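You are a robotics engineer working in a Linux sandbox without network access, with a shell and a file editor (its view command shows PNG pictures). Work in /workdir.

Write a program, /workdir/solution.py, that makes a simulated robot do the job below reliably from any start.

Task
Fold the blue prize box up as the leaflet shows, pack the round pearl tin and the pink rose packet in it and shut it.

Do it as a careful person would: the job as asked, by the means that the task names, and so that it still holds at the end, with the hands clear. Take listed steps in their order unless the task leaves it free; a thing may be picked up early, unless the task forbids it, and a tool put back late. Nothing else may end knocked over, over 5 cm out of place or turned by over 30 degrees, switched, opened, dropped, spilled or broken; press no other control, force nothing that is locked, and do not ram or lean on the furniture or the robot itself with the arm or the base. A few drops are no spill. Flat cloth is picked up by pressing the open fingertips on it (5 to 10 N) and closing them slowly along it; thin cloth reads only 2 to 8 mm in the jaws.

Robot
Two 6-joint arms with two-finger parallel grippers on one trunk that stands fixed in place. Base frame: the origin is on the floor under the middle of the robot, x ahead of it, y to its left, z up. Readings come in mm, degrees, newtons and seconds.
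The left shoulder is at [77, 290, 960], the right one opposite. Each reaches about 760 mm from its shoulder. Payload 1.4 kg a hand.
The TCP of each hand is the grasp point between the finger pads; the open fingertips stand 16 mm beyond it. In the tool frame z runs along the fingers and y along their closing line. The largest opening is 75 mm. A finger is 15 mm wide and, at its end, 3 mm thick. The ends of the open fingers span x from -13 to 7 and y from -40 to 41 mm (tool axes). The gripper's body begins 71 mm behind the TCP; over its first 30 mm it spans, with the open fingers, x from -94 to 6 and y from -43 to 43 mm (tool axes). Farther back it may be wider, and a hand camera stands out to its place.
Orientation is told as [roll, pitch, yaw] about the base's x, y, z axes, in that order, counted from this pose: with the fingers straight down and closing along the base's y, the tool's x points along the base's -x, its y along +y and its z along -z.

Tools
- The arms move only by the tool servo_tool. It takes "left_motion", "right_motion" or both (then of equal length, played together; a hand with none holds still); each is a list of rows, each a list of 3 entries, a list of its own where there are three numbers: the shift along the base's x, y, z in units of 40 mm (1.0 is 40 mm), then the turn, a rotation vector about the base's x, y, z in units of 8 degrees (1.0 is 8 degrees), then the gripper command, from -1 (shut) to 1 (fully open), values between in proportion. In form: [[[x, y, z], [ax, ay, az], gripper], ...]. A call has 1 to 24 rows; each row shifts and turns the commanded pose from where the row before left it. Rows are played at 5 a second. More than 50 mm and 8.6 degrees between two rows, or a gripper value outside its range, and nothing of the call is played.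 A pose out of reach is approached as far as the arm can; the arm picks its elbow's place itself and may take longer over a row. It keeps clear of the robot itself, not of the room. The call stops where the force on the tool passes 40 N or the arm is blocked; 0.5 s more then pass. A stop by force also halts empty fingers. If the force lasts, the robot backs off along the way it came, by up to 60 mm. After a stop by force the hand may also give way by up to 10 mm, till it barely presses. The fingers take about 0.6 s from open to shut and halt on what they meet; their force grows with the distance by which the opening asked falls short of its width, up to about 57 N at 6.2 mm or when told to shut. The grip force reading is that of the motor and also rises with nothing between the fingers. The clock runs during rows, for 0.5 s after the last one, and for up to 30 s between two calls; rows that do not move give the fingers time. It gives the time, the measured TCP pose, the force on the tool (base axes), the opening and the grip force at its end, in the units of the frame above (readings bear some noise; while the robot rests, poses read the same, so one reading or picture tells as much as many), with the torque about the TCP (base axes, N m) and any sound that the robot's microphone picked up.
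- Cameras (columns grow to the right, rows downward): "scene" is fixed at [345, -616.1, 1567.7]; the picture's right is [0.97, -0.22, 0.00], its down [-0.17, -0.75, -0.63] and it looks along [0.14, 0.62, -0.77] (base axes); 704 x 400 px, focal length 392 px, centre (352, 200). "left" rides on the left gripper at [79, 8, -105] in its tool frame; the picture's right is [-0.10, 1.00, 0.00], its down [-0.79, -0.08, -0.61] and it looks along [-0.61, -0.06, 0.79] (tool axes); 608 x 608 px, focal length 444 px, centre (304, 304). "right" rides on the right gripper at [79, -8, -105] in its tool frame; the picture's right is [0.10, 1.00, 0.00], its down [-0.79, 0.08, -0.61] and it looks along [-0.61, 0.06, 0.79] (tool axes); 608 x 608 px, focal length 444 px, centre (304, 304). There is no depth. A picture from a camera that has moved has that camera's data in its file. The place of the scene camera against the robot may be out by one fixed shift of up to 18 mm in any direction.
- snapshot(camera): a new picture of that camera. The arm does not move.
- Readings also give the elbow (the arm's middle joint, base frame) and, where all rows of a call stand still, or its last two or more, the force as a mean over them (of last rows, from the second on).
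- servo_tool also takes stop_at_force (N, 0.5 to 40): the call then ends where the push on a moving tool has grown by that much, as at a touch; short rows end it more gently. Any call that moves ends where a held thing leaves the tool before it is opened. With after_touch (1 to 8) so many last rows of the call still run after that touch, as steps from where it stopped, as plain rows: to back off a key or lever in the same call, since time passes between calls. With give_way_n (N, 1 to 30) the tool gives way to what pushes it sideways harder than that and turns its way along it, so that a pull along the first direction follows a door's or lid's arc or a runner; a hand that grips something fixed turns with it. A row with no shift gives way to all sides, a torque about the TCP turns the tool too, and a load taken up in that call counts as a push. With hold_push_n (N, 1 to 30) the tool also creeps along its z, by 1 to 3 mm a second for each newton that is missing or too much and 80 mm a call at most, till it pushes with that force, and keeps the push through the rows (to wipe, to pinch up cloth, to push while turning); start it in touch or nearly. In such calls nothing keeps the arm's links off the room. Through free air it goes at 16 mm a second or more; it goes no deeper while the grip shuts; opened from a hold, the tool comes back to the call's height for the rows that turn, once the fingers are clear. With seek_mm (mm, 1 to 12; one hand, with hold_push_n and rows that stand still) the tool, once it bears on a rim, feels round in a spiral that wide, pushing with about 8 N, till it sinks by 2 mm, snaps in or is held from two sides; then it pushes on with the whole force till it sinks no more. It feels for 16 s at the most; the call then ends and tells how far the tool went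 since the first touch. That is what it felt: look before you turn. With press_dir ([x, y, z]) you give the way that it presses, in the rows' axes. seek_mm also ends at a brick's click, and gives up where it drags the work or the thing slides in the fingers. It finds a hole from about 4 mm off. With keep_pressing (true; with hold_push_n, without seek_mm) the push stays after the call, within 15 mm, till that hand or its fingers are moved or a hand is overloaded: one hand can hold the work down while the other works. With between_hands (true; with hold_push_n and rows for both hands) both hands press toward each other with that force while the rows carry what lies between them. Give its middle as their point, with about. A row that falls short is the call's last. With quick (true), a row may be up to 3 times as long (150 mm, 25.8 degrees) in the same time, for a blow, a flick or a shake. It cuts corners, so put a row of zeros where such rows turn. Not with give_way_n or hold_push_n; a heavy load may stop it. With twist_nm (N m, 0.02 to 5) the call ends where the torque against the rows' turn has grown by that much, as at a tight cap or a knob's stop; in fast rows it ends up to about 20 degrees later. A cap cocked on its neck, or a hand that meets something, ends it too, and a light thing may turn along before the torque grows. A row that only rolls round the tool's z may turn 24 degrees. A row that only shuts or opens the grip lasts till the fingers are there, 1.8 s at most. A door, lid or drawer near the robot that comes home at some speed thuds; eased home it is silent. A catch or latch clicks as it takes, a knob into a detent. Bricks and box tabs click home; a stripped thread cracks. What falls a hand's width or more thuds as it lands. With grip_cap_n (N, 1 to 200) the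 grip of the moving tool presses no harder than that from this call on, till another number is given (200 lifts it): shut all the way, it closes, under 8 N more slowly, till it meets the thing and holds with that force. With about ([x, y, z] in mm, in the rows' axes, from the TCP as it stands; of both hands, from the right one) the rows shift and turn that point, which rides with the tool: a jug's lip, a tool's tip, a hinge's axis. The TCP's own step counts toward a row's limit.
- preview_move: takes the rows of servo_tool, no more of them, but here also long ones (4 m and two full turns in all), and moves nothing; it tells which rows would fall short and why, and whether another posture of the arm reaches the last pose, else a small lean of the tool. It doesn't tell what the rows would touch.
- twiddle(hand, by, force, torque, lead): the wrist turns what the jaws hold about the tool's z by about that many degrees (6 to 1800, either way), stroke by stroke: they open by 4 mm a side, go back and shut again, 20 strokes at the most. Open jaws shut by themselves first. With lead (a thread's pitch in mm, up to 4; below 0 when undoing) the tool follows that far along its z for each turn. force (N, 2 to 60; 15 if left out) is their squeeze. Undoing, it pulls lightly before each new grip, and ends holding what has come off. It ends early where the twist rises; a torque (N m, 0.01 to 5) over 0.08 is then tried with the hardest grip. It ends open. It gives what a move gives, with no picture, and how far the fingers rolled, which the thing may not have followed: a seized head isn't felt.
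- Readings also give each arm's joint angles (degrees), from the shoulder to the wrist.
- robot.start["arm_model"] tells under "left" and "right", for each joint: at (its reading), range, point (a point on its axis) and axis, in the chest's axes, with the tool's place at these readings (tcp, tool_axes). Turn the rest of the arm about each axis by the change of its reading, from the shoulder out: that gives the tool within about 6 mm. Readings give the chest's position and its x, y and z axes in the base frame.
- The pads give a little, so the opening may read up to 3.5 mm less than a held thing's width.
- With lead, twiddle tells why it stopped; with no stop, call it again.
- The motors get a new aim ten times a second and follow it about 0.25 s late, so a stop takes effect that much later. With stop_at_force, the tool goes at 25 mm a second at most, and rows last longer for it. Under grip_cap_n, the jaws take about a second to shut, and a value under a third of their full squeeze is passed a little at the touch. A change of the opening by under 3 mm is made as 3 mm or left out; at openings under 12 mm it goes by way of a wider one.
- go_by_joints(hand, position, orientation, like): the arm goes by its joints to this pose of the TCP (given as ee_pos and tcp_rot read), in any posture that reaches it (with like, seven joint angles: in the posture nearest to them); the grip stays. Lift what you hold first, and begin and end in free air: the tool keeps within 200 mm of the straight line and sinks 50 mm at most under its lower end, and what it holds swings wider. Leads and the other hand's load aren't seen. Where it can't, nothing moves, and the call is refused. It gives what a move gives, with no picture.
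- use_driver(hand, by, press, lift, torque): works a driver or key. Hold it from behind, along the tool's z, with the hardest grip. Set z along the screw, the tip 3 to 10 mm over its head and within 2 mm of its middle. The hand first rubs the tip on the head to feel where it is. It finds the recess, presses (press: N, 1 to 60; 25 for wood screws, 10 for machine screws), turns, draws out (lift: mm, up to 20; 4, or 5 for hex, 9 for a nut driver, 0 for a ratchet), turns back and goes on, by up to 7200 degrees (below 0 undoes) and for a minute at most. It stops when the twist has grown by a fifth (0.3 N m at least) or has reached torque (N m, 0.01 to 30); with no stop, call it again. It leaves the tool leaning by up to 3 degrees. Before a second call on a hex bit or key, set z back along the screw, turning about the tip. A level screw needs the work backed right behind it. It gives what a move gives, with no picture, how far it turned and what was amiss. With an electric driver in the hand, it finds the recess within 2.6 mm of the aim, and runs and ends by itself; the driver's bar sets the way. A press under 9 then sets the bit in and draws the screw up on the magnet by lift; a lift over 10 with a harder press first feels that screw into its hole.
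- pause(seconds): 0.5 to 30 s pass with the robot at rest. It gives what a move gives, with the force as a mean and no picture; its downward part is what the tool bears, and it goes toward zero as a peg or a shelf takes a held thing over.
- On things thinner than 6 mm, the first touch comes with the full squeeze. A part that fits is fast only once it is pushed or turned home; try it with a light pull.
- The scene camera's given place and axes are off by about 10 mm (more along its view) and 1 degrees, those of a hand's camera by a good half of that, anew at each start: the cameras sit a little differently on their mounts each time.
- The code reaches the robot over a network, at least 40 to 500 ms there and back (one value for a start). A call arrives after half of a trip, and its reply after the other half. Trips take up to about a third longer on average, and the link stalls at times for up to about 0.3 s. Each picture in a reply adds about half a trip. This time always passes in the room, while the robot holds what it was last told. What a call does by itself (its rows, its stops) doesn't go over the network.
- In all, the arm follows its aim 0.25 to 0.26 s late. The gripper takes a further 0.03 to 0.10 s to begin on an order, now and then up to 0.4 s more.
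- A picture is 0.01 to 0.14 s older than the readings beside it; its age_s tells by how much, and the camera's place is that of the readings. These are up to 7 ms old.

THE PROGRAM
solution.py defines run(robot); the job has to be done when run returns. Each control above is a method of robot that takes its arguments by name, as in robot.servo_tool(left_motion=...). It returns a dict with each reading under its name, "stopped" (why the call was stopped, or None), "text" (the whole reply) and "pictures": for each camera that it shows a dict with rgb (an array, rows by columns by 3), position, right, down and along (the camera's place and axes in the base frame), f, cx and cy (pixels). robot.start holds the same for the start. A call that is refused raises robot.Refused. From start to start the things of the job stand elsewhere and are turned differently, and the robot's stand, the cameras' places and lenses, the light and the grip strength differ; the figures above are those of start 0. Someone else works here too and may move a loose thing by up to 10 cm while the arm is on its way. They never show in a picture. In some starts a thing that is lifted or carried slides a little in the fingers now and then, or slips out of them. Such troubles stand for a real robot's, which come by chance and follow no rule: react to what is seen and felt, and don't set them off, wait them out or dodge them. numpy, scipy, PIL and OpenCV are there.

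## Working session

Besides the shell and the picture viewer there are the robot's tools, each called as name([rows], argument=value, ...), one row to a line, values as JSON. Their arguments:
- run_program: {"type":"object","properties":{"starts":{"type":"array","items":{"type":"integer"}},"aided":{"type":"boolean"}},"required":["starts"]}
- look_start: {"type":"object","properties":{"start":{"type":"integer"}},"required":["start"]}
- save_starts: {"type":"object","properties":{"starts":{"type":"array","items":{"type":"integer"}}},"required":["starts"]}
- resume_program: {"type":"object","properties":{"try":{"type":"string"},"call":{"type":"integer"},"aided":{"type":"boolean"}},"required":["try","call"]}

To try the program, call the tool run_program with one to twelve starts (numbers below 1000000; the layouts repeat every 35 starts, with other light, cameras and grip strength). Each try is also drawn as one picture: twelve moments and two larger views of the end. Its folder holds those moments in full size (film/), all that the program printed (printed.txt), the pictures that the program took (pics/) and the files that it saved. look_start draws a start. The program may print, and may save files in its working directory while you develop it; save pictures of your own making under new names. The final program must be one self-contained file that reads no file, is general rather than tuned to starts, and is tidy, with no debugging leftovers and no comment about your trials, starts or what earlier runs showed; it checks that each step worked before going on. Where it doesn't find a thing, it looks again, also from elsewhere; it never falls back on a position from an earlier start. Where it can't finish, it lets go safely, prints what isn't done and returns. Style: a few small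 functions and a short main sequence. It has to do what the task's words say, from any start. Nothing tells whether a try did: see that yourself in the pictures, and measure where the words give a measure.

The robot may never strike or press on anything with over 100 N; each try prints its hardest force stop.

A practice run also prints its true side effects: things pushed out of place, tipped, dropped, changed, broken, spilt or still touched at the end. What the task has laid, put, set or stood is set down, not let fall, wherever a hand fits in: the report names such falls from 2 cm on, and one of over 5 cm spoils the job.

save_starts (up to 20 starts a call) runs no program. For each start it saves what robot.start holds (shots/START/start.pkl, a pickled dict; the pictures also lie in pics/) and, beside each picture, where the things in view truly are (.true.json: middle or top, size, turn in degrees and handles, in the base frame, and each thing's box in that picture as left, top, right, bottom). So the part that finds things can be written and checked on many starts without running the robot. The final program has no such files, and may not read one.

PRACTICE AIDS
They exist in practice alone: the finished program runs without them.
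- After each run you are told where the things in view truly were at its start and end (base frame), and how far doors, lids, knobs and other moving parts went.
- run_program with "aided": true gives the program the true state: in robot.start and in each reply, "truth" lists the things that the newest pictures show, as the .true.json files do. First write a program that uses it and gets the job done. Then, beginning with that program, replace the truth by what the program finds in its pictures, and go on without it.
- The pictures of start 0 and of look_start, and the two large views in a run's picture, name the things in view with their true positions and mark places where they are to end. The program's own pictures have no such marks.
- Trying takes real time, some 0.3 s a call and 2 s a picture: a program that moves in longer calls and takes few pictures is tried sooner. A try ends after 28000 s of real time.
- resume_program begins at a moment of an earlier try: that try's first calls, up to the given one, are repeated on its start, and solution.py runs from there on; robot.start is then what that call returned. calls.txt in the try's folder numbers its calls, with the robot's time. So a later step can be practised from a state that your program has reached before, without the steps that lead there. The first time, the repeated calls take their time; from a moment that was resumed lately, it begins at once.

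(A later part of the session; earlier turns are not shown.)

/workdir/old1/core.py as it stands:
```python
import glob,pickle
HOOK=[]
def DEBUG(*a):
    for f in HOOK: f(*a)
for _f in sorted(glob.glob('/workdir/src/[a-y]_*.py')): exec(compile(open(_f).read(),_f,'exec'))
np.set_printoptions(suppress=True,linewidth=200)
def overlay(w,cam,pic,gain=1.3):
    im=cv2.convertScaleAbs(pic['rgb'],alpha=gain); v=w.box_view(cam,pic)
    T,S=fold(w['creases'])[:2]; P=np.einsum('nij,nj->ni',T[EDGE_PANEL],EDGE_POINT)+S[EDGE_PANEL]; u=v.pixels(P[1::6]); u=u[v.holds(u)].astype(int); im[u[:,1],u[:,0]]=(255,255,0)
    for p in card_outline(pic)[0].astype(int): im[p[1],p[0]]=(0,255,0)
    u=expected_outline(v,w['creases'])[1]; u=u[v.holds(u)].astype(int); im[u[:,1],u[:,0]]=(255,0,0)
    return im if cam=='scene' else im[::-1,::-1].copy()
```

```bash
cd /workdir; cat src/g_fold.py src/i_jobs.py
```

```text
# ---------------------------------------------------------------- folding

SIDEWAYS = (0, 10, -10, 20, -20, 30, -30)
ROLES = (("left", "right"), ("right", "left"))


def finger_ribs(axes, ahead, opening):
    """The long edges of the shut fingers, or of the hindmost open finger's pad: lower ends and slants."""
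    faces = [(-np.sign(axes[:, 1] @ ahead) * opening / 2, 0)] if opening else [(-2.2, -0.22), (2.2, 0.22)]
    ribs = np.array([((x, y, 0), (dx, dy, -1)) for (x, dx), (y, dy) in product([(4.5, 0), (-4.5, -1)], faces)]) @ axes.T
    return ribs[:, 0], ribs[:, 1] / np.maximum(ribs[:, 1, 2:], 0.1)


def leaning_on(axes, edge, depth, ahead, opening=0):
    """Where the fingertips are when they touch an edge ahead of them and reach depth mm below it."""
    ends, slants = finger_ribs(axes, ahead, opening)
    level = np.min(ends[:, 2]) + depth
    return edge - ahead * np.max((ends + slants * np.maximum(level - ends[:, 2:], 0)) @ ahead) - Z * level


def pressing(spot, hand, push):
    """The route and stances of a hand that holds the card down."""
    def route(axes):
        return [Aim((*spot, CARD + 3), axes), Aim((*spot, CARD), axes, push=push)]
    return route, stances(-HANDS[hand] * Y, (20, 0, 10, 30, 40), (0, 15, -15, 30, -30), range(0, 360, 30))


def rocking(spot, hand, push):
    """The route and stances of a hand that lowers the raised lid onto the other's finger, then holds it down."""
    press, choices = pressing(spot, hand, push)

    def route(axes):
        near, pressed = press(axes)
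        return [near.but(65 * Z)] * 3 + [near.but(9 * Z, rows=6), pressed.but(push=push, rows=6)]
    return route, choices


def clamping(spot, hand, push):
    """The route and stances of a hand that holds a side wall upright."""
    def route(axes):
        place = Aim((*spot, 20), axes, 40)
        return [place, place.but(opening=0, rows=5), place.but(opening=0, push=push)]
    inward = -np.sign(spot[0])
    return route, stances(inward * X, [8], vec(20, 10, 30, 40) * -inward * HANDS[hand], (90, -90))


def sweeping(arc, depth=None, opening=0, rising=1.5, backs=(16, 8, 0, 24), inset=11):
    """The route and stances of a finger that takes a panel by its edge along an arc.
    With no depth to get under it, the edge is lifted off the table by friction alone."""
    depth = np.clip(arc[0][0][2], 0, 11) if depth is None else depth
    ahead, clearance = unit((arc[0][2] - arc[0][1]) * (1, 1, 0)), arc[0][0][2] - depth
    bearing = -3 * Z * (abs(clearance) < 1)

    def route(axes):
        path, back = [], max(np.degrees(np.arcsin(axes[:, 2] @ ahead)), 0)
        for edge, out, fold_way, push, rows in arc:
            progress = np.clip((1 + out @ ahead) * rising, 0, 1)
            hand, gap = turn(np.cross(Z, ahead) * back * progress) @ axes, opening * (1 - 0.6 * progress)
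            by_face = leaning_on(hand, edge, depth, ahead, gap)
            by_end = leaning_on(hand, edge - inset * out, 0, ahead, gap)
            if by_face @ ahead < by_end @ ahead:
                path.append(Aim(by_face, hand, gap, push, rows, fold_way))
            else:
                path.append(Aim(by_end, hand, gap, 1.3 * push, rows, fold_way))
        seat, end = path[0], path[-1].but(-15 * fold_way, push=0 * Z, rows=3)
        run_up = (9 + 3 * np.clip(depth - 12, 0, 12) * (inset > 11)) * ahead
        return [seat.but(8 * Z - 1.2 * run_up, push=0 * Z), seat.but(-run_up, push=bearing, rows=3),
                seat.but(push=seat.push + bearing, rows=4, feel=ahead)] + path[1:] + [end, end.but(20 * (Z - ahead), rows=2)]
    if opening:
        least = np.degrees(np.arcsin(np.clip((CARD + 3 - clearance) / opening, -0.2, 1)))
        return route, stances(ahead, least + vec(5, 0, 12), SIDEWAYS, (90, -90))
    choices = stances(ahead, backs, SIDEWAYS, (90, -90)) + stances(ahead, np.subtract(backs, 9), SIDEWAYS, [0])
    overhangs = [np.max(finger_ribs(axes, ahead, 0)[1] @ ahead) for _, axes in choices]
    return route, [(cost + 20 * max(overhang + 0.1, 0) ** 2, axes)
                   for (cost, axes), overhang in zip(choices, overhangs) if overhang < 0.27]


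def swinging(arc, hand):
    """The route and stances of a finger that swings an upright ear round by its top edge."""
    def route(axes):
        path = []
        for edge, out, fold_way, push, rows in arc:
            tip = leaning_on(axes, edge, 14, unit(fold_way * (1, 1, 0))) + out * (axes @ vec(7, 0, 14) @ out)
            path.append(Aim(tip, axes, 0, push, rows, fold_way))
        return [path[0].but(-14 * path[0].way, push=0 * Z)] * 3 + path[1:] + [path[-1].but(25 * Z - 15 * fold_way, push=0 * Z)]
    return route, stances(-HANDS[hand] * Y, (15, 0, 30), (0, 15, -15), range(0, 360, 30))


def lifting(spot, hand, push):
    """The route and stances of a hand that lifts the box's front a little by a side wall, then holds it down."""
    clamp, choices = clamping(spot, hand, push)

    def route(axes):
        place, shut, pressed = clamp(axes)
        lifted, inward = shut.placed(15 * Z, turn(2.7 * X)).but(rows=3), -np.sign(spot[0])
        upright = pressed.but(2.5 * inward * X, axes=turn(8 * inward * Y) @ axes)
        return [place, shut] + [lifted] * 3 + [shut.but(rows=4)] + [pressed] * 5 + [upright]
    return route, choices


def rolling(arc):
    """The route and stances of a hand that raises the front wall, rolls the inner wall over it and pinches them."""
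    def route(axes):
        back = np.degrees(np.arcsin(-axes[1, 2]))

        def jaws(y, z, opening, lean, *more):
            tilt = turn(-lean * X)
            return Aim(vec(arc[0][0][0], y, z) + tilt @ Y * opening / 2, tilt @ turn(back * X) @ axes, opening, *more)
        path = sweeping(arc, 17, 0, 0.3)[0](axes)[:-2]
        return path[:1] * 2 + path + [
            jaws(83, 84, 42, 20, (0, -3.2, 0), 5, -Y), jaws(67, 82, 42, 20, (0, -4.5, -2), 4, -Y),
            jaws(56, 72, 46, 30, (0, -3, -4), 4, -unit(Y + Z)), jaws(50, 60, 46, 32, (0, -1.5, -5.5), 4, -Z),
            jaws(56, 48, 32, 28, (0, -2.5, -8), 8, -Z), jaws(48, 32, 36, 16, (0, -4, -7), 5, -Z),
            jaws(58, 23, 25, 8, (0, -4, -4), 4, -Z),
            jaws(75, 20, 7, 0, (0, -4, -3), 4), jaws(75, 20, 7, 0, (0, -4, -6), 5, -Y),
            jaws(35, 25, 70, 0, (0, 0, 0), 4), jaws(35, 95, 70, 0)]
    return route, stances(-Y, (30, 22), SIDEWAYS[:5], (90, -90))


def spanning(arc):
    """The route and stances of an open hand with one finger on the lid and the other behind the back wall."""
    def route(axes):
        path = []
        for spot, out, fold_way, push, rows in arc:
            lean = turn(X * min(42, np.degrees(np.arccos(np.clip((spot[1] + 84) / 77, 0, 1)))))
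            path.append(Aim(spot - lean @ Y * 39.5 + 1.5 * Z * (out[1] > 0.8), lean @ axes, 75, push, rows, fold_way))
        return ([path[0].but(vec(0, -45, 8), push=0 * Z), path[0].but(-25 * Y, push=0 * Z, rows=3)] + path
                + [path[-1].but(10 * Z, push=0 * Z, rows=3)])
    return route, stances(Y, [0], SIDEWAYS[:3], (90, -90))


def fold_job(world, roles, stroke, panel, spot, steps, held, hold, flat="floor", holding=pressing):
    """A job in which one hand moves a spot on a panel's edge while the other holds down the panel named flat.
    A step gives the crease angles, the force along the fold, the force into the edge and its number of rows."""
    shapes, arc = [with_angles(world["creases"], step[0]) for step in steps], []
    for angles, (_, lift, press, rows) in zip(shapes, steps):
        edge, out, fold_way = on_panel(angles, panel, spot, flat)
        arc.append((edge, out, fold_way, lift * fold_way - press * out, rows))
    moving = [name for name, row in zip(NAMES, CARRIED_BY - CARRIED_BY[NAMES.index(flat)])
              if np.any(row * np.ptp(shapes, axis=0))]
    gripped = [] if holding in (pressing, rocking) else ["far side" if held[0] > 0 else "near side"]
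    against = -0.7 * np.mean([step[3] for step in arc], axis=0) * (1, 1, 0)
    return {roles[0]: (*stroke(arc), raised_card(shapes[0], flat, moving)),
            roles[1]: (*holding(held, roles[1], against - hold * Z),
                       np.concatenate([raised_card(angles, flat, gripped) for angles in shapes]))}


def about(point, rotation_vector):
    """The shift and turn that make up a turn about a point."""
    frame = turn(rotation_vector)
    return point - frame @ point, frame


def handling(spot, moves, dwell=0):
    """The route and stances of a hand that grips a wall of the tray and takes the box through these moves."""
    def route(axes):
        place = Aim((*spot, 22), axes, 45)
        shut = place.but(opening=0, rows=5)
        path = [place, shut] + [shut.placed(*move) for move in moves]
        path[len(path) // 2].rows += dwell
        return path
    return route, stances(-Y if abs(spot[0]) > 80 else X, (15, 5, -5, 27, 35), [0], (0, 180))


# ---------------------------------------------------------------- the leaflet's steps, each as a choice of jobs

ENDS = {"far": 1, "near": -1}
FRONT = ["front", "rim", "inner", "far front ear", "near front ear"]


def swing(crease, start, top, lift):
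    """Steps that fold a panel past its place and hold it there, since it springs back by two fifths."""
    angles = np.linspace(start, top, int((top - start) / 18) + 2)[1:]
    steps = [({crease: angle}, np.interp(angle, (50, 110), (lift, 3)), np.interp(angle, (25, 55, 90), (6.5, 4, 0)), 3)
             for angle in angles]
    return [({crease: start}, 0, np.interp(start, (30, 80), (5, 0)), 3)] + steps + [({crease: top}, 3, 0, 25)]


def sliding(world, pose):
    """Drags the flat card to a pose under two fingers."""
    origin, frame = world.box()
    shift, yaw = (vec(*pose[:2], origin[2]) - origin) @ frame, pose[2] - world["box"][5]

    def dragging(hand, spot):
        way = turn(Z * yaw) @ spot + shift - spot
        pull, end = 2.8 * unit(way) - 5 * Z, spot + 1.15 * way + 5 * unit(way)
        middle = turn(Z * yaw * 0.6) @ spot + shift * 0.6

        def route(axes):
            rows = np.linalg.norm(way) // 40 + 2
            return [Aim(spot + 4 * Z, axes), Aim(spot, axes, push=-5 * Z), Aim(middle, axes, 0, pull, rows),
                    Aim(end, axes, 0, pull, rows), Aim(end, axes)]
        return route, pressing(spot, hand, None)[1], raised_card(world["creases"])
    return [{"left": dragging("left", vec(-20, 110 if world.angle("front") < 5 else 30, 2)),
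             "right": dragging("right", vec(-20, -230, 2))}]


def side_tilt(world, end):
    """Starts a side's crease: the side is held on the table while the card is lifted by the opposite one."""
    flip, side, other = ENDS[end], end + " side", "near side" if end == "far" else "far side"
    bent = world.angle(other)
    steps = [({side: angle, other: bent + give}, *rest) for angle, give, *rest in (
        (0, 0, 0, 6, 3), (3, 1, 0.5, 6, 2), (7, 2, 1.1, 6, 2), (13, 3, 1.3, 5.5, 3), (22, 3, 1.3, 5, 3),
        (32, 4, 1.3, 5, 3), (43, 4, 1.4, 4.5, 3), (43, 4, 1.4, 4.5, 10), (28, 3, 0.8, 4, 3), (15, 1, 0.4, 3, 3))]
    return [fold_job(world, roles, partial(sweeping, opening=opening), other,
                     (-139.4 * flip, 30 * HANDS[roles[0]]), steps, (105 * flip, 15 * HANDS[roles[1]]), 12, side)
            for roles, opening in product(ROLES, (0, 75) if bent > 8 else [75])]


def side_fold(world, end, depth):
    side = end + " side"
    return [fold_job(world, roles, partial(sweeping, depth=depth, opening=opening), side,
                     (139.4 * ENDS[end], 40 * HANDS[roles[0]]), swing(side, world.angle(side), 142, 3.8),
                     (0, 20 * HANDS[roles[1]]), 16) for roles, opening in product(ROLES, (0, 75))]


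def ear_fold(world, ear):
    side, (_, way, _) = PANELS[ear][:2]
    flip, roles, start = ENDS[ear.split()[0]], ROLES[int(way < 0)], world.angle(ear)
    steps = [({ear: angle, side: 85}, 1.5, 0, 3) for angle in np.linspace(start, 150, 6)[1:]]
    steps = [({ear: start}, 0, 0, 3)] + steps + [(steps[-1][0], 1.3, 0, 20)]
    return [fold_job(world, roles, partial(swinging, hand=roles[0]), ear, (137.5 * flip, 117 * way), steps,
                     (93.5 * flip, -50 * way), 6, holding=clamping)]


def front_roll(world):
    start = max(world.angle("front"), 11)
    steps = [({"front": start}, 0, 4, 3)] + [({"front": front, "rim": rim, "inner": inner}, *forces)
                                             for front, rim, inner, *forces in (
        (start - 3, 5, 5, 1.5, 5, 3), (start, 6, 6, 2.2, 5.5, 3), (26, 9, 8, 3.2, 5.5, 4), (45, 9, 8, 3, 4, 3),
        (62, 8, 8, 2.5, 2, 3), (76, 8, 8, 2.3, 0, 3))]
    return [fold_job(world, ROLES[0], rolling, "inner", (0, 182.4), steps, (94 * flip, -35), 12, holding=lifting)
            for flip in (1, -1)]


def rim_press(world):
    """Presses the rolled front wall's tabs into their slots."""
    def route(axes):
        return [Aim((0, 78, 58), axes), Aim((0, 78, 51), axes, push=-5 * Z, rows=4),
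                Aim((0, 78, 51), axes, push=-10 * Z, rows=4)]
    return [{"left": (route, stances(-Y, (0, 10), SIDEWAYS[:3], [0]), raised_card(world["creases"], without=FRONT))}]


def carrying(world, pose):
    """Takes the box to a pose by its front wall."""
    origin, frame = world.box()
    shift, yaw = (vec(*pose[:2], origin[2]) - origin) @ frame, pose[2] - world["box"][5]
    moves = [(shift * share, turn(Z * yaw * share)) for share in (1 / 3, 2 / 3, 1)]
    return [{"left": (*handling((0, 78), moves), raised_card(world["creases"], without=FRONT))}]


def wing_tilt(world, end):
    """Starts a wing's crease: the wing is held on the table while the box is tipped onto it."""
    flip, wing = ENDS[end], end + " wing"
    moves = [about(vec(90 * flip, 0, 1.3), Y * flip * angle) for angle in (0, 15, 30, 45, 45, 30, 22, 15, 8, 0)]
    press, choices = pressing((105 * flip, -215), "right", -12 * Z)
    card = np.concatenate([raised_card(with_angles(world["creases"], {wing: angle}), wing) for angle in (0, 22, 45)])
    return [{"left": (*handling((0, 78), moves, 15), raised_card(world["creases"], without=FRONT)),
             "right": (lambda axes: press(axes)[:1] + press(axes), choices, card)}]


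def wing_fold(world, end, depth):
    flip, wing = ENDS[end], end + " wing"
    return [fold_job(world, ROLES[1], partial(sweeping, depth=depth, opening=opening), wing, (126.9 * flip, -205),
                     swing(wing, world.angle(wing), 150, 4.2), (offset * flip, -170), 11)
            for opening, offset in ((0, 10), (75, 0))]


def back_tilt(world):
    """Starts the back wall's crease by tipping the tray onto it, which leaves the lid raised off the table."""
    moves = [about(vec(0, -HALF_Y, 1.3), X * angle) for angle in (15, 30, 45, 45, 30, 15, 5, 0)]
    return [{"left": (*handling((HALF_X * flip, -10), moves, 15), raised_card(world["creases"], without=[end + " side"]))}
            for end, flip in ENDS.items()]


def flap_fold(world):
    start = max(world.angle("flap"), 28)
    steps = [({"flap": start}, 0, 0, 3)] * 2 + [({"flap": start}, 4.2, 4, 3)] + swing("flap", start, 122, 4.2)[1:]
    steps = [({**angles, "back": 0, "lid": 0}, *rest) for angles, *rest in steps]
    return [fold_job(world, ROLES[1], partial(sweeping, depth=16, rising=0.15, backs=(35, 28, 42)), "flap", (0, -322.7),
                     steps, (0, -205), 13, holding=rocking)]


def back_fold(world):
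    """Stands the back wall up and starts the lid's crease, while the front wall is held."""
    back, lid = world.angle("back"), world.angle("lid")
    steps = [(back, lid, 0, 0, 3)] + [(angle, lid + give, 1, 0.8, 4)
                                      for angle, give in ((25, 4), (45, 8), (65, 10), (85, 12)) if angle > back + 5]
    steps += [(90, 22, 1.5, 0.3, 4), (90, 32, 1.6, 0.3, 4), (90, 32, 1.6, 0.3, 15), (75, 26, 0.5, 0, 4), (52, 18, 0, 0, 4)]

    def holding(axes):
        place = Aim((0, 78, 26), axes, 40)
        return [place, place.but(opening=0, rows=5), place.but(opening=0, push=-3 * Z)]
    return lid_job(world, partial(sweeping, depth=22, rising=0.25, backs=(35, 28, 42), inset=70), -282.7, steps,
                   holding, stances(-Y, [0], SIDEWAYS[:5], (90, -90)))


def lid_shut(world):
    """Lowers the lid against a stop at the front wall, which then tucks the flap in."""
    start = vec(world.angle("back"), world.angle("lid"), 0, 0)
    steps = [(*step, 4) for step in np.linspace(start, (90, max(55, start[1] + 3), 2, 0), 5)] + [
        (90, 64, 2.7, 0, 4), (90, 70, 2.7, 0, 4), (90, 70, 2.2, 0, 1), (90, 70, 2.2, 0, 1), (90, 70, 2.6, -0.6, 1),
        (90, 70, 4, -2.4, 1), (90, 75, 4.1, -2.7, 4), (90, 80, 3.9, -3, 4), (90, 81, 3.4, 0, 1), (90, 85, 5, 0, 4),
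        (90, 88, 5, 0, 4)]

    def tucking(axes):
        stop = Aim((0, 88, 36), axes, 70, -0.1 * Z)
        return [stop.but(10 * Y, push=0 * Z)] + [stop] * 8 + [Aim((0, y, z), axes, 70, -push * Z, rows) for y, z, push, rows in (
            (108, 40, 0, 1), (108, 86, 0, 1), (85, 78, 0.1, 4), (68, 72, 0.1, 5), (70, 61, 0.1, 1), (72, 58, 0.1, 1),
            (100, 60, 0, 1))]
    return lid_job(world, spanning, -192, steps, tucking, stances(-Y, (25, 32, 18), [0], [0]))


def lid_job(world, stroke, spot, steps, route, choices):
    """A job in which the right hand moves back wall and lid, and the left one works at the front wall."""
    steps = [({"back": back, "lid": lid}, *rest) for back, lid, *rest in steps]
    job = fold_job(world, ROLES[1], stroke, "lid", (0, spot), steps, (0, 0), 0)
    return [{**job, "left": (route, choices, raised_card(world["creases"], without=FRONT + ["flap"]))}]
```

```bash
cd /workdir; cat src/c_vision.py src/h_look.py
```

```text
# ---------------------------------------------------------------- pictures

class View:
    """A pinhole camera at a known pose."""

    def __init__(self, picture, position, axes):
        self.position, self.axes = position, axes
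        self.focal, self.centre = picture["f"], vec(picture["cx"], picture["cy"])

    def local(self, points):
        return (points - self.position) @ self.axes

    def pixels(self, points):
        local = self.local(points)
        return local[..., :2] / np.maximum(local[..., 2:], 1.0) * self.focal + self.centre

    def rays(self, pixels):
        return unit(np.c_[(pixels - self.centre) / self.focal, np.ones(len(pixels))] @ self.axes.T)


def given_pose(picture):
    axes = np.array([picture["right"], picture["down"], picture["along"]]).T
    return np.array(picture["position"], float), Rotation.from_matrix(axes).as_matrix()


def camera_mount(start, hand):
    """The pose of a hand's camera in the tool frame, as the robot gives it."""
    (position, axes), tool = given_pose(start["pictures"][hand]), tool_axes(*start[hand + "_tcp_rot"])
    return tool.T @ (position - start[hand + "_ee_pos"]), tool.T @ axes


def sample(image, pixels):
    pixels = (np.asarray(pixels) - 0.5).astype(np.float32)
    if pixels.ndim == 2:
        return sample(image, pixels[None] + 0.5)[0] if len(pixels) else np.zeros((0,) + image.shape[2:])
    return cv2.remap(image, pixels, None, cv2.INTER_LINEAR, borderMode=cv2.BORDER_REPLICATE)


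def smooth(picture, sigma=0.9):
    return cv2.GaussianBlur(picture["rgb"].astype(np.float32), (0, 0), sigma)


def tint_of(rgb):
    """Red and blue against green, which is much the same in light and shade."""
    logs = np.log(rgb + 4)
    return logs[..., ::2] - logs[..., 1:2]


def wood_tint(picture):
    """The tint that a camera gives the table, from a picture that shows much of it."""
    rgb = smooth(picture).reshape(-1, 3)
    tints = tint_of(rgb[rgb[:, 0] > np.median(rgb[:, 0])])
    warmth = tints[:, 0] - tints[:, 1]
    return np.median(tints[warmth > np.percentile(warmth, 95) - 0.22], axis=0)


def ridge_points(image, least):
    """Places and uphill directions of the steps in a one-channel image."""
    gx, gy = cv2.Sobel(image, -1, 1, 0) / 8, cv2.Sobel(image, -1, 0, 1) / 8
    slope = np.hypot(gx, gy)
    found = cv2.Canny((gx * 16).astype(np.int16), (gy * 16).astype(np.int16), 16 * least, 24 * least, L2gradient=True)
    v, u = np.nonzero(np.pad(found[3:-3, 3:-3], 3))
    v, u = v[::len(v) // 30000 + 1], u[::len(v) // 30000 + 1]
    pixels, normals = np.c_[u, v] + 0.5, unit(np.c_[gx[v, u], gy[v, u]])
    before, at, after = sample(slope, pixels - normals), slope[v, u], sample(slope, pixels + normals)
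    peak = np.clip(0.5 * (before - after) / np.minimum(before - 2 * at + after, -1e-3), -1, 1)
    return pixels + normals * peak[:, None], normals


def gripper_mask(picture, view, opening):
    """The pixels that a hand hides from its own camera, whose view is given in the tool frame."""
    finger = vec((6, 0, 16), (-3, 0, 16), (6, 3, 16), (6, 0, -71), (6, 26, -71), (-85, 0, -71), (-85, 26, -71))
    parts = [(finger + Y * opening / 2) * (1, side, 1) for side in (1, -1)] + [grid((-94, 6), (-200, 200), (-57, -110))]
    mask = np.zeros(picture["rgb"].shape[:2], np.uint8)
    for corners in parts:
        cv2.fillConvexPoly(mask, cv2.convexHull(view.pixels(corners).astype(np.int32)), 1)
    return np.pad(cv2.dilate(mask, np.ones((17, 17), np.uint8))[4:-4, 4:-4], 4, constant_values=1) > 0


WOOD, BLUE, PINK, PALE, HIDDEN = range(5)
TINTS = np.float32([(0, 0), (-0.57, 0.68), (0.12, 0.45), (-0.16, 0.3)])     # as against that of the wood


class Shot:
    """A hand camera's picture, with the kind of surface at each pixel and the places where blue card ends."""

    def __init__(self, hand, picture, wood, hidden):
        self.hand, self.picture = hand, picture
        rgb = smooth(picture)
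        unlike = np.linalg.norm((tint_of(rgb) - wood)[:, :, None] - TINTS, axis=-1)
        self.kinds = np.where(hidden, HIDDEN, np.argmin(unlike * (1.5, 1, 1, 1), axis=-1)).astype(np.uint8)
        pixels, normals = ridge_points(rgb[..., 0] - 0.6 * rgb[..., 2], 1.5)
        inside = np.min([sample(unlike[..., BLUE], pixels - k * normals) for k in (2.5, 5, 8)], axis=0)
        outside = np.max([sample(unlike[..., BLUE], pixels + k * normals) for k in (1, 2.5)], axis=0)
        keep = (inside < 0.25) & (outside > np.maximum(inside + 0.15, 0.25))
        self.edges, self.normals = pixels[keep], normals[keep]

    def kind_at(self, pixels):
        cells = np.clip(pixels, 0, np.subtract(self.kinds.shape[::-1], 1)).astype(int)
        return self.kinds[cells[..., 1], cells[..., 0]]

    def nearest_edges(self, pixels, normals, lever):
        """For each expected bit of edge, the nearest seen one that faces the same way, and how far off it is."""
        seen = np.r_[np.c_[self.edges, self.normals * lever], [[1e4] * 4]]
        gaps, nearest = cKDTree(seen).query(np.c_[pixels, normals * lever])
        return seen[nearest, :2], gaps


def card_depths(eye, rays, turns, shifts):
    """How far each ray goes till it meets the folded card."""
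    depths = np.full(len(rays), np.inf)
    for k, (frame, shift) in enumerate(zip(turns, shifts)):
        start, ways = (eye - shift) @ frame, rays @ frame
        for height in (0, CARD):
            lengths = (height - start[2]) / (ways[:, 2] + 1e-12)
            hit = (lengths > 0) & (panel_at(start + lengths[:, None] * ways) == k)
            depths[hit] = np.minimum(depths, lengths)[hit]
    return depths


def expected_edges(shot, view, angles):
    """The edge samples at which blue should end in a view, against the background or against a raw cut edge:
    indices, pixels, outward directions and lengths."""
    turns, shifts = fold(angles)[:2]
    frames = turns[EDGE_PANEL]
    points = np.einsum("nij,nj->ni", frames, EDGE_POINT) + shifts[EDGE_PANEL]
    steps = np.einsum("nij,nj->ni", frames, EDGE_STEP)
    cut, face = unit(np.cross(steps, frames[:, :, 2])), frames[:, :, 2] * np.sign(EDGE_POINT[:, 2:] - 1)
    sight, pixels = view.position - points, view.pixels(points)
    cut_shows, face_shows = np.sum(sight * cut, axis=1) > 0, np.sum(sight * face, axis=1) > 0
    along = view.pixels(points + steps) - pixels
    normals = unit(along)[:, ::-1] * (1, -1)
    widths = np.sum((view.pixels(points - CARD * face) - pixels) * normals, axis=1)
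    outward = np.sign(np.sum((view.pixels(points + cut + face) - pixels) * normals, axis=1))
    outward = np.where(cut_shows & face_shows, np.sign(widths), outward)
    index = np.flatnonzero((cut_shows | face_shows) & (shot.kind_at(pixels) != HIDDEN))
    beyond = pixels[index] + (2.5 * outward[:, None] * normals)[index]
    depths = card_depths(view.position, view.rays(beyond), turns, shifts)
    outline = np.isinf(depths) & (cut_shows != face_shows)[index]
    raw = (EDGE_IS_CUT & cut_shows & (np.abs(widths) > 1.3))[index] & np.isfinite(depths)
    raw &= (depths > np.linalg.norm(sight[index], axis=1) - 4) & (points[index, 2] > 12)
    normals = normals[index] * np.where(outline, outward[index], np.sign(widths[index]))[:, None]
    index = index[outline | raw]
    return index, pixels[index], normals[outline | raw], np.linalg.norm(along[index], axis=1)


def find_fingertip(picture, view, side, opening, reach=48):
    """How far a finger's end is from where a view in the tool frame expects it (pixels), and how clear it is."""
    corners = vec((6, 6.6, -4), (6, 2.4, 15), (6, 1.6, 16), (6, 0, 16), (-3, 0, 16), (-23, 0, -4))
    corners = view.pixels((corners + Y * opening / 2) * (1, side, 1))
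    shade = np.log(smooth(picture) + 8)
    gx, gy = cv2.Sobel(shade, -1, 1, 0) / 8, cv2.Sobel(shade, -1, 0, 1) / 8
    shifts = np.stack(np.meshgrid(*[np.arange(-reach, reach, 0.5)] * 2), axis=-1)
    scores = []
    for a, b in zip(corners, corners[1:]):
        normal = unit(b - a)[::-1] * (1, -1)
        for point in np.linspace(a, b, int(np.linalg.norm(b - a) / 3) + 4)[1:-1]:
            step = sample(gx, shifts + point) * normal[0] + sample(gy, shifts + point) * normal[1]
            along = sample(gx, shifts + point) * normal[1] - sample(gy, shifts + point) * normal[0]
            excess = np.maximum(np.linalg.norm(step, axis=-1) - np.linalg.norm(along, axis=-1), 0)
            scores.append(np.sqrt(excess))
    score = np.mean(scores, axis=0)
    best = np.unravel_index(np.argmax(score), score.shape)
    return shifts[best], score[best]


# ---------------------------------------------------------------- looking

HIGH_LOOKOUTS = (290, 330, 230, 0, -4, -5), (350, 270, 270, 0, -24, 0), PARKED
LOW_LOOKOUTS = (400, 150, 150, -10, 0, -40), (400, 110, 110, -25, 0, 10), (340, 140, 90, 0, -10, -80)
SPARE_LOOKOUTS = (330, 170, 260, 0, -15, -35), (450, 300, 260, 0, -22, -95)
WIDE_SCALES = 45, 30, 20, 14, 10, 7, 5, 3, 2, 1, 1


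def shots_from(rig, pose, calibrate=False):
    park(rig, pose)
    return [rig.shot(hand, calibrate) for hand in HANDS]


def share_seen(expected, seen):
    return (seen.sum() + 20) / (expected.sum() + 40)


def first_guess(world, pairs, yaw):
    """How well the flat box fits these pairs of shots when it lies about this way round, and the fitted world."""
    world = deepcopy(world)
    world.reset(BOX_POSE, (420, 0, yaw), 0)
    world.search_box(sum(pairs, []), (180, 320))
    return share_seen(*np.sum([world.fit(pair, WIDE_SCALES) for pair in reversed(pairs)], axis=0)), world


def survey(rig):
    """Finds the flat box, and from it how the arms and cameras are out of true. Gives the shots taken."""
    lookouts = HIGH_LOOKOUTS
    for _ in range(4):
        pairs = [shots_from(rig, pose, calibrate=True) for pose in lookouts]
        share, world = max((first_guess(rig.world, pairs, yaw) for yaw in (0, 180)), key=lambda guess: guess[0])
        if share < 0.7:
            lookouts = HIGH_LOOKOUTS + LOW_LOOKOUTS[:1]
        elif world["box"][5] > 90:
            rig.robot, rig.world = Mirrored(rig.robot), World()
        else:
            rig.world = world
            return sum(pairs + [look(rig, pose=pose) for pose in LOW_LOOKOUTS], [])
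    raise Failed("the flat box is not to be seen")


def recognise(world, shots, changes):
    """How well the box fits shots taken after a step that was to bring creases to these angles, and the fitted
    world. The step may have come off wholly, partly or not at all, and the box may be somewhere else."""
    guesses = []
    for moved, done in product((False, True), (1, 0, 0.65, 0.3) if changes else [1]):
        guess = deepcopy(world)
        guess.loosen(6)
        for crease, angle in changes.items():
            way = angle - world.angle(crease)
            guess.expect(crease, angle - (1 - done) * way, 4 + 0.1 * abs(way))
        if moved:
            guess.search_box(shots, (140, 140))
        lengths = np.array(guess.fit(shots))
        changed = [NAMES.index(crease) for crease in changes or NAMES]
        guesses.append(((share_seen(*lengths) + share_seen(*lengths[:, changed])) / 2, guess))
        if guesses[-1][0] > 0.85:
            break
    return max(guesses, key=lambda guess: guess[0])


def look(rig, changes=(), pose=PARKED):
    """Brings the estimate of the box up to date, from elsewhere if need be. Gives the shots taken."""
    for place in (pose, *SPARE_LOOKOUTS):
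        shots = shots_from(rig, place)
        share, world = recognise(rig.world, shots, dict(changes))
        DEBUG(rig, 'look', (share, world))
        if share > 0.65:
            rig.world = world
            return shots
    raise Failed("the box is not to be made out")


def still_there(rig, hands):
    """Whether the hands that hover over the box see it where it was."""
    world = deepcopy(rig.world)
    world.loosen(0.5)
    expected, seen = world.fit([rig.shot(hand) for hand in hands], (12, 8, 5, 3, 2, 1, 1))
    DEBUG(rig, 'glance', (share_seen(expected, seen), world, expected.sum()))
    if share_seen(expected, seen) > 0.7:
        rig.world = world
    return share_seen(expected, seen) > 0.5 or expected.sum() < 300


class Table:
    """The clear part of the table: its near edge, and for each y how far it reaches till the leaflet or its end."""

    def __init__(self, world, shots):
        xs, ys = np.arange(100, 900, 4), np.arange(-800, 800, 4)
        cells, votes = grid(xs, ys, [TABLE]), np.zeros((len(xs) * len(ys), HIDDEN + 1))
        for shot in shots:
            view = world.camera(shot)[0]
            nearness = np.linalg.norm(cells - view.position, axis=1) ** -4
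            votes[range(len(cells)), shot.kind_at(view.pixels(cells))] += nearness
        votes[:, HIDDEN] = 1200.0 ** -4
        origin, frame = world.box()
        card = np.uint8(panel_at((cells - origin) @ frame) >= 0).reshape(len(xs), -1)
        kinds = np.where(cv2.dilate(card, np.ones((5, 5))), HIDDEN, np.argmax(votes, axis=1).reshape(card.shape))
        wood = np.select([kinds == WOOD, np.isin(kinds, (BLUE, PALE))], [1, -1])
        near = np.argmin(np.cumsum(wood[xs < 420][:, np.abs(ys) < 250].sum(axis=1)))
        across = np.cumsum(wood[near:near + 60].sum(axis=0))
        own = slice(np.argmin(across[ys < 0]) + 1, np.sum(ys < 0) + np.argmax(across[ys >= 0]))
        blocked = cv2.morphologyEx(np.uint8(wood[near + 40:, own] < 0), cv2.MORPH_OPEN, np.ones((17, 17)))
        blocked[-1] = 1
        self.edge, self.ys, self.ends = xs[near] + 2, ys[own], xs[near + 40 + np.argmax(blocked, axis=0)]
        self.kinds = kinds

    def room(self, points):
        """How far points lie inside the table's sides and the leaflet."""
        return np.min([np.interp(points[..., 1], self.ys, self.ends) - points[..., 0],
                       points[..., 1] - self.ys[0], self.ys[-1] - points[..., 1]], axis=0)

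    def obstacles(self):
        """Points on the leaflet, which leans back, and on whatever may stand beside the table."""
        slope = [(end + 0.7 * height, y, TABLE + height) for y, end in zip(self.ys[::2], self.ends[::2])
                 for height in range(0, 270, 8)]
        return np.r_[slope, grid(range(200, 900, 15), self.ys[[0, -1]] + (-20, 20), TABLE + np.arange(0, 210, 15))]


def appearance(outline, colours):
    """Points on and round a gift, and what each kind of surface is worth there."""
    rings = [(outline * size, height) for size, height in ((0.92, 0), (0.92, GIFT_HEIGHT), (0.5, GIFT_HEIGHT))]
    rings += [(outline + unit(outline) * gap, height) for gap, height in ((5, 0), (5, GIFT_HEIGHT), (20, GIFT_HEIGHT / 2))]
    return (np.concatenate([np.insert(ring, 2, height, axis=1) for ring, height in rings]),
            np.repeat([colours, -np.array(colours)], 3 * len(outline), axis=0))


GIFT_HEIGHT = 20
ROUND = np.array([25 * turn(Z * angle)[:2, 0] for angle in range(0, 360, 30)])
OBLONG = np.array([spot for spot in grid(np.linspace(-45, 45, 5), (-22.5, 0, 22.5)) if spot[1] or abs(spot[0]) == 45])
GIFTS = {"pearl tin": (appearance(ROUND, (-1, -1, -1, 1, 0)), [0], ROUND),
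         "rose packet": (appearance(OBLONG, (-1, -1, 1, 0.5, 0)), range(-90, 90, 30), OBLONG)}
```

```bash
cd /workdir; cat src/j_pack.py src/k_main.py; cat dev/core.py dev/lab.py dev/L dev/ed.py
```

```text
# ---------------------------------------------------------------- the tin and the packet

INSIDE = vec(-82, -72), vec(82, 66)         # corners of the floor that wings and flap leave free
IN_BOX = {"pearl tin": [(42, 25), (-42, 25), (45, -30), (-45, -30)],
          "rose packet": [(-20, -32, 0), (-30, -10, 135), (-38, -3, 90), (20, -32, 0), (38, -3, 90), (0, 28, 0)]}


def outline_of(gift, pose):
    outline = GIFTS[gift][2]
    return np.c_[outline, [20] * len(outline)] @ turn(Z * pose[2]).T + (*pose[:2], TABLE)


def gift_radius(gift):
    return np.linalg.norm(GIFTS[gift][2], axis=1).max()


def find_gift(rig, gift, shots):
    """Notes where a gift lies, looking from other places if these shots do not show it."""
    (thing, yaws, _), middle = GIFTS[gift], vec(480, np.mean(rig.table.ys), 0)
    for pose in (None, *HIGH_LOOKOUTS[:2], *SPARE_LOOKOUTS):
        shots = shots + shots_from(rig, pose) if pose else shots
        rig.gifts[gift], score = rig.world.search(shots, thing, middle, (276, 456), yaws, table=rig.table)
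        DEBUG(rig, 'gift', (gift, rig.gifts[gift], score))
        if score > 0.6:
            return
    raise Failed(f"the {gift} is not to be seen")


def is_packed(rig, gift):
    origin, frame = rig.world.box()
    outline = ((outline_of(gift, rig.gifts[gift]) - origin) @ frame)[:, :2]
    return np.all((outline > INSIDE[0]) & (outline < INSIDE[1]))


def moving_gift(rig, gift, hand, target, spin, cost):
    """The job of taking a gift to a place in the base frame, turned by spin."""
    (origin, frame), pose = rig.world.box(), rig.gifts[gift]
    start, end = (vec((*pose[:2], TABLE), (*target, TABLE)) - origin) @ frame
    others = [(outline_of(name, place) - origin) @ frame for name, place in rig.gifts.items() if name != gift]
    card = np.concatenate([raised_card(rig.world["creases"]), *others])
    shares = np.linspace(0, 1, 11)
    gaps = cdist(card[:, :2], (start + np.outer(shares, end - start))[:, :2]) - gift_radius(gift) - 15
    heights = np.max(card[:, 2:] - 2 * np.maximum(gaps, 0), axis=0, initial=0) + 15

    def route(axes):
        low = Aim(start + Z * (4 + 37 * abs(axes[2, 1]) + 4 * abs(axes[2, 0])), axes, 75)
        shut = low.but(opening=0, rows=6)
        way = [shut.but((end - start) * share + height * Z, axes=turn(Z * spin * share) @ axes)
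               for share, height in zip(shares, heights)]
        down = way[-1].but((CARD - 2 - heights[-1]) * Z, rows=3)
        return [low.but(-55 * axes[:, 2]), low.but(rows=4), shut, *way, down.but(7 * Z), down, down.but(opening=64, rows=4), way[-1].but(opening=64)]
    inward = unit((arm_root(hand) - origin - frame @ start) * (1, 1, 0)) @ frame
    lengthwise = turn(Z * pose[2])[:, 0] @ frame
    aheads = [turn(Z * yaw) @ inward for yaw in (0, 40, -40)] if gift == "pearl tin" else [lengthwise, -lengthwise]
    choices = [(cost + extra + (axes[2, 1] * 8) ** 2, axes) for ahead in aheads
               for extra, axes in stances(ahead, (0, 12, -12, -24, -36), (0, 7, -7, 13, -13), [0])]
    return {hand: (route, choices, card)}


def move_gift(rig, gift, targets):
    """One try at taking a gift to the first of these targets (x, y and maybe yaw) that suits a hand."""
    pose = rig.gifts[gift]
    for target, hand in product(targets, sorted(HANDS, key=lambda hand: -HANDS[hand] * pose[1])):
        spins = (target[2] - pose[2]) % 180 - vec(0, 180) if len(target) > 2 else (0, 40, -40)
        with suppress(Failed):
            path = plan(rig, *[moving_gift(rig, gift, hand, target[:2], spin, (spin / 90) ** 2) for spin in spins])[hand]
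            break
    else:
        raise Failed(f"the hands cannot get at the {gift}")
    rig.go(hand, *path[:APPROACH], pace=40, rest=1)
    seen, score = rig.world.search([rig.shot(hand)], GIFTS[gift][0], pose, (24, 24), np.divide(GIFTS[gift][1], 5), 6)
    DEBUG(rig, 'gift', (gift, seen, score))
    if score > 0.5:
        shift = vec(*(seen - pose)[:2], 0) @ rig.world.box()[1]
        rig.go(hand, *[aim.but(shift, rows=aim.rows) for aim in path[APPROACH + 1:APPROACH + 4]], grip_cap_n=20)
        DEBUG(rig, hand, 'grip', {})
        if not (36 < rig.state(hand).opening < 58 and rig.go(hand, *path[APPROACH + 4:-2])):
            rig.go(hand, *letting_go(rig.state(hand), 75))
        rig.go(hand, rig.in_box(rig.aim[hand]), grip_cap_n=200)
    find_gift(rig, gift, look(rig))


def pack(rig, gift):
    origin, frame = rig.world.box()
    targets = [(*(origin + frame @ vec(x, y, 0))[:2], *np.add(yaw, rig.world["box"][5])) for x, y, *yaw in IN_BOX[gift]]
    others = np.concatenate([outline_of(name, pose) for name, pose in rig.gifts.items() if name != gift])
    move_gift(rig, gift, [target for target in targets if cdist(outline_of(gift, (*target, 0)), others).min() > 9])


def working_zone(rig, first=0):
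    """Points that the card covers now, on its way to where it is folded and there; the first poses are left out."""
    stops = rig.world.state[BOX_POSE], rig.place, rig.place + (0, 25, 0)
    poses = [pose for start, end in zip(stops, stops[1:]) for pose in np.linspace(start, end, 4)][first:]
    return cKDTree(np.concatenate([FACE_POINT @ turn(Z * yaw).T + (x, y, TABLE + 18) for x, y, yaw in poses]))


def is_aside(rig, gift):
    return working_zone(rig, first=1).query(outline_of(gift, rig.gifts[gift]))[0].min() > 18


def put_aside(rig, gift):
    pose, radius = rig.gifts[gift], gift_radius(gift)
    spots = grid(np.arange(max(rig.table.edge + radius + 20, 280), 620, 15), rig.table.ys[::4], [TABLE + 20])
    others = [(*place[:2], TABLE) for name, place in rig.gifts.items() if name != gift]
    spare = np.min([rig.table.room(spots) - 20, working_zone(rig).query(spots)[0] - 35, cdist(spots, others)[:, 0] - 90], axis=0)
    reach = cdist(spots[:, :2], [arm_root(hand)[:2] for hand in HANDS]).min(axis=1)
    costs = np.linalg.norm(spots[:, :2] - pose[:2], axis=1) + 3 * np.maximum(reach - 480, 0) + 30 * np.maximum(radius - spare, 0)
    move_gift(rig, gift, spots[np.argsort(costs)[:24:4], :2])


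# ---------------------------------------------------------------- the job

TRAY_PLACE, LID_PLACE = (139.4, 15), (126.9, 80)    # how far the flat edges reach from the middle, and the best y


def folding_place(rig, reach, y):
    """Where both hands get at the card, with its near edge either well over the table's edge or well inside it."""
    xs = np.arange(355.0, 440)
    overhang = rig.table.edge - (xs - reach)
    room = np.min(rig.table.ends[np.abs(rig.table.ys - y + 70) < 230]) - xs - reach
    costs = (np.abs(xs - 390) + 30 * np.maximum(18 - np.abs(overhang), 0) + 5 * np.maximum(rig.table.edge + 55 - xs, 0)
             + 2 * np.maximum(32 - room, 0))
    return vec(xs[np.argmin(costs)], y, 0)


def hook_depth(rig, end, spot):
    """How far a finger may reach below an edge of the flat card, if that hangs over the table's edge."""
    origin, frame = rig.world.box()
    return 10 if (origin + frame @ vec(spot[0] * ENDS[end], spot[1], 0))[0] < rig.table.edge else None


def until(done, what, attempt, tries=4):
    for _ in range(tries):
        if done():
            return
        DEBUG(None, 'step', what)
        attempt()
    if not done():
        raise Failed(what + " did not come off")


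def bring_box(rig, slack=(9, 18, 3.5)):
    """Brings the box to its place, unless it lies that near it."""
    def attempt():
        moving = carrying if rig.world.angle("inner") > 80 else sliding
        if follow(rig, plan(rig, *moving(rig.world, rig.place))):
            way = np.abs(rig.place - rig.world.state[BOX_POSE])
            rig.world.reset(BOX_POSE, rig.place, 3 + 0.15 * way + 0.03 * way.max())
        look(rig)
    until(lambda: np.all(np.abs(rig.world.state[BOX_POSE] - rig.place) < slack), "moving the box", attempt, tries=5)


def work(rig, jobs, changes=()):
    """Does one of the jobs that come into question and looks at what has come of it."""
    bring_box(rig, slack=(20, 40, 9))
    follow(rig, plan(rig, *jobs(rig.world)))
    return look(rig, changes)


def crease(rig, name, least, rest, jobs, **others):
    """Works a crease until it stays at the least angle; rest is where it should come to lie."""
    until(lambda: rig.world.angle(name) > least, "folding the " + name, partial(work, rig, jobs, {name: rest, **others}))


def raise_sides(rig):
    def depth(end):
        return hook_depth(rig, end, (139.4, 0))
    for end in ENDS:
        if depth(end) is None:
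            crease(rig, end + " side", 6, 11, lambda world: side_tilt(world, end))
    for end in ENDS:
        crease(rig, end + " side", 76, 86, lambda world: side_fold(world, end, depth(end)))


def lock_front(rig):
    crease(rig, "inner", 80, 98, front_roll, front=90, rim=81)
    work(rig, rim_press)


def raise_wings(rig):
    for end in ENDS:
        if hook_depth(rig, end, (126.9, -205)) is None:
            crease(rig, end + " wing", 7, 14, lambda world: wing_tilt(world, end))
    for end in ENDS:
        crease(rig, end + " wing", 85, 93, lambda world: wing_fold(world, end, hook_depth(rig, end, (126.9, -205))))


def prepare(rig):
    shots = survey(rig)
    rig.table = Table(rig.world, shots)
    rig.obstacles, rig.place = rig.table.obstacles(), folding_place(rig, *TRAY_PLACE)
    for gift in GIFTS:
        find_gift(rig, gift, shots)
    park(rig)
    for gift in GIFTS:
        until(partial(is_aside, rig, gift), f"putting the {gift} aside", partial(put_aside, rig, gift))
    bring_box(rig)


def fold_ears(rig):
    for ear in ("far front ear", "near front ear", "far back ear", "near back ear"):
        crease(rig, ear, 82, 89, partial(ear_fold, ear=ear))


def move_for_lid(rig):
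    rig.place = folding_place(rig, *LID_PLACE)
    bring_box(rig)


def raise_lid(rig):
    rig.place[0] = max(rig.place[0], rig.table.edge + 100)
    bring_box(rig)
    crease(rig, "back", 8, 14, back_tilt)
    crease(rig, "flap", 55, 69, flap_fold)
    crease(rig, "back", 35, 44, back_fold, lid=13)


def pack_gifts(rig):
    for gift in GIFTS:
        until(partial(is_packed, rig, gift), f"packing the {gift}", partial(pack, rig, gift), tries=5)


def shut_box(rig):
    crease(rig, "lid", 85, 92, lid_shut, back=89, flap=88)


STEPS = prepare, raise_sides, fold_ears, lock_front, move_for_lid, raise_wings, raise_lid, pack_gifts, shut_box
import glob,pickle,copy,time
HOOK=[]
def DEBUG(*a):
    for f in HOOK: f(*a)
for _f in sorted(glob.glob('/workdir/src/[a-y]_*.py')): exec(compile(open(_f).read(),_f,'exec'))
np.set_printoptions(suppress=True,linewidth=200)
def overlay(w,shot,gain=1.3):
    im=cv2.convertScaleAbs(shot.picture['rgb'],alpha=gain); v=w.box_view(shot); im[shot.kinds==HIDDEN]//=2; im[shot.kinds==HIDDEN,0]+=50
    for p in shot.edges.astype(int): im[p[1],p[0]]=(0,255,0)
    i,u,n,l=expected_edges(shot,v,w['creases']); gaps=shot.nearest_edges(u,n,8)[1] if len(u) else []
    for p,g in zip(u.astype(int),gaps): cv2.circle(im,tuple(map(int,p)),1,(255,255,0) if g<3 else (255,0,0),-1)
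    return im[::-1,::-1].copy()
from core import *
LOG=open('log.txt','w')
def log(*a): print(*[np.round(x,1) if isinstance(x,(np.ndarray,float)) else x for x in a],file=LOG,flush=True)
TN={'front':'front wall','rim':'wall top','inner':'inner wall','back':'back wall','lid':'lid','flap':'lid flap'}
SH={n:''.join(w[0] for w in n.split()).upper() if ' ' in n else n for n in NAMES}
RIG=[]
_init=Rig.__init__
def _i(s,robot): RIG[:]=[s]; _init(s,robot)
Rig.__init__=_i
def slim(r): return {k:v for k,v in r.items() if k not in('pictures','truth')}
class Spy:
    """wraps the robot: counts calls, keeps truth and pictures"""
    def __init__(s,robot): s.r=robot; s.start=robot.start; s.Refused=robot.Refused; s.n=0; s.T={}; s.note(robot.start); Spy.me=s; s.t0=time.time()
    def note(s,r):
        for t in r.get('truth',[]): s.T[t['name']]=t
        s.seen={t['name'] for t in r.get('truth',[])}
    def __getattr__(s,name):
        def call(**k):
            r=getattr(s.r,name)(**k); s.n+=1; s.note(r); g=RIG[0]
            if name=='snapshot':
                with open('rec.pkl','ab') as f: pickle.dump(dict(cam=k['camera'],n=s.n,pic=r['pictures'][k['camera']],truth=dict(s.T),seen=s.seen,mirrored=isinstance(g.robot,Mirrored),rig={k:v for k,v in g.__dict__.items() if k not in('robot','reading')},reading=slim(g.reading)),f)
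            elif name=='preview_move':
                if 'fall short' in r['text']: log('   ?',r['text'].replace(' hand would fall short','').replace('the arm would meet ','').split('; short')[0][:90])
            else:
                for h in HANDS:
                    F=np.linalg.norm(r[h+'_wrist_force'])
                    if F>30: log('   F',s.n,h,np.round(r[h+'_wrist_force']))
                extra=[l.replace('out of reach, approached as far as the arm can','OOR') for l in r['text'].split('\n') if not any(l.startswith(x) for x in('stops so far','time_s','left_','right_','chest','left joints','right joints'))]
                if extra: log('   !',s.n,extra)
            return r
        return call
def true_angles(T,seen=None):
    mir=abs(T['blue prize box']['yaw'])<90; out={}
    for n in NAMES[1:]:
        t=TN.get(n) or n.replace('far','right' if mir else 'left').replace('near ','left ' if mir else 'right ').replace('wing','lid wing')
        t='blue prize box '+t
        if t in (seen if seen is not None else T): out[n]=T[t]['now']
    return out
def true_box(T):
    b=T['blue prize box']; mir=abs(b['yaw'])<90
    return vec(b['centre'][0],-b['centre'][1],-b['yaw']) if mir else vec(b['centre'][0],b['centre'][1],b['yaw']%360-180)
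def true_item(T,k):
    m=-1 if abs(T['blue prize box']['yaw'])<90 else 1; t=T.get({'tin':'round pearl tin','packet':'pink rose packet'}[k])
    return vec(t['centre'][0],m*t['centre'][1],m*t['yaw']) if t else vec(0,0,0)*np.nan
LAST={}
def show(rig,hand=None,tag=''):
    spy=Spy.me; a=[spy.n,tag]
    for h in ([hand] if isinstance(hand,str) else hand or []):
        st=rig.state(h); a+=[h[0]+'(%.0f,%.0f,%.0f)'%tuple(st.tip)]+(['o',st.opening] if abs(st.opening-rig.aim[h].opening)>2 else [])
    if 'blue prize box' in spy.T:
        b=spy.T['blue prize box']; now={SH[k]:v for k,v in true_angles(spy.T).items()}; now.update(zip(('x','y','yaw'),true_box(spy.T)),tilt=b['tilt'])
            if abs(v-(LAST.get(k,0) if hand else 0))>1.6: a.append(f'{k}={v:.0f}'); LAST[k]=v
    log(*a)
def rpy(R):
    z=-R[:,2]; return f"lean({np.degrees(np.arcsin(z[0])):.0f},{np.degrees(np.arcsin(z[1])):.0f}) yaw {np.degrees(np.arctan2(-R[1,0],-R[0,0])):.0f}"
def told(paths): log('plan',*[h[0]+' '+rpy(p[5].axes) for h,p in paths.items()]); return paths
VERB=[]
def hook(rig,kind,a,paths=None):
    spy=Spy.me; T=spy.T; aided='blue prize box' in T
    if kind=='step': log('==',spy.n,a,'t=%d'%RIG[0].reading['time_s'])
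    elif kind=='look':
        w=a[1]; A=true_angles(T,spy.seen) if aided else {}; p=w.state[BOX_POSE]
        log('look',spy.n,'%.2f'%a[0],'(%.0f,%.0f,%.0f)'%tuple(p),'e(%.0f,%.0f,%.1f)'%tuple(p-true_box(T)) if aided else '',*[f'{SH[k]}={w.angle(k):.0f}'+(f'/{A[k]:.0f}' if k in A else '') for k in NAMES[1:] if abs(w.angle(k)-rig.world.angle(k))>2.5 or abs(w.angle(k)-A.get(k,w.angle(k)))>3])
    elif kind=='glance':
        old=rig.world; d=[rig.state(h).tip for h in HANDS]; rig.world=a[1]; d=[rig.state(h).tip-t for h,t in zip(HANDS,d)]; rig.world=old
        log(' glance',spy.n,'%.2f'%a[0],int(a[2]),*['(%.1f,%.1f,%.1f)'%tuple(x) for x in d])
    elif kind=='gift':
        e=a[1]-true_item(T,a[0].split()[1]) if aided else vec(0,0,0); log('gift',spy.n,a[0].split()[1],'%.2f'%a[2],'(%.0f,%.0f,%.0f)'%tuple(a[1]),'e(%.0f,%.0f,%.0f)'%(*e[:2],(e[2]+90)%180-90))
    else: show(rig,[kind]+[h for h in paths if h!=kind],'. '+a)
HOOK.append(hook)
import core
_plan=core.plan
def plan(rig,*jobs):
    t=time.time(); P=_plan(rig,*jobs); log(' plan %.0fs'%(time.time()-t),*[h[0]+' '+rpy(p[5].axes)+' o%d'%p[5].opening for h,p in P.items()]); return P
core.plan=plan
def play(g,steps):
    try:
        for s in steps:
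            s(g)
            if s is prepare: log('table',g.table.edge,g.table.ys[[0,-1]],g.table.ends.min())
        log('DONE')
    except Failed as e: log('FAILED',e)
    show(g); log('real %.0f s'%(time.time()-Spy.me.t0))
def rundir(run): return sorted(glob.glob('/workdir/runs/'+('' if run=='-' else run)+'*'))[-1]
def records(run):
    with open(rundir(run)+'/rec.pkl','rb') as f:
        while True:
            try: r=pickle.load(f)
            except EOFError: return
            if r.get('mirrored'): r['cam']=OTHER[r['cam']]; r['pic']=Mirrored.__new__(Mirrored).flipped('',r['pic'])
            yield r
def resume(robot,run,n):
    """rebuilds the rig from the picture record of call n"""
    r=next(r for r in records(run) if r['n']==n); spy=Spy(robot); rig=Rig.__new__(Rig); rig.__dict__.update(r['rig']); RIG[:]=[rig]
    spy.T={**r['truth'],**spy.T}; rig.robot=Mirrored(spy) if r['mirrored'] else spy; rig.reading=r['reading']; spy.n=n
    return rig
#!/bin/bash
# L run [all]: short log; with a second argument "from,to" the full lines of those calls
cd /workdir
for d in $(ls -d runs/${1}*); do echo "#### $d"
if [ -z "$2" ]; then grep -v '^[0-9]* \. ' $d/log.txt | grep -v "${V:-^ plan\|^ glance}"; else awk -v a=${2%,*} -v b=${2#*,} '{n=($1+0>0)?$1:(($2+0>0&&$1!="plan")?$2:n)} n>=a&&n<=b' $d/log.txt; fi | sed 's/unseen.*//; s/\.0,/,/g; s/  */ /g; s/ x([^)]*)//; s/folding the //' | cut -c1-200 | awk '/^==/{printf "%s ",$0;next}1'; done
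def sub(f,a,b):
    f='/workdir/src/'+f+'.py'; s=open(f).read(); assert s.count(a)>=1,(f,a); open(f,'w').write(s.replace(a,b))
def cut(f,a,b,new):
    f='/workdir/src/'+f+'.py'; s=open(f).read(); i=s.index(a); j=s.index(b,i+1) if b else len(s); open(f,'w').write(s[:i]+new+s[j:])
```

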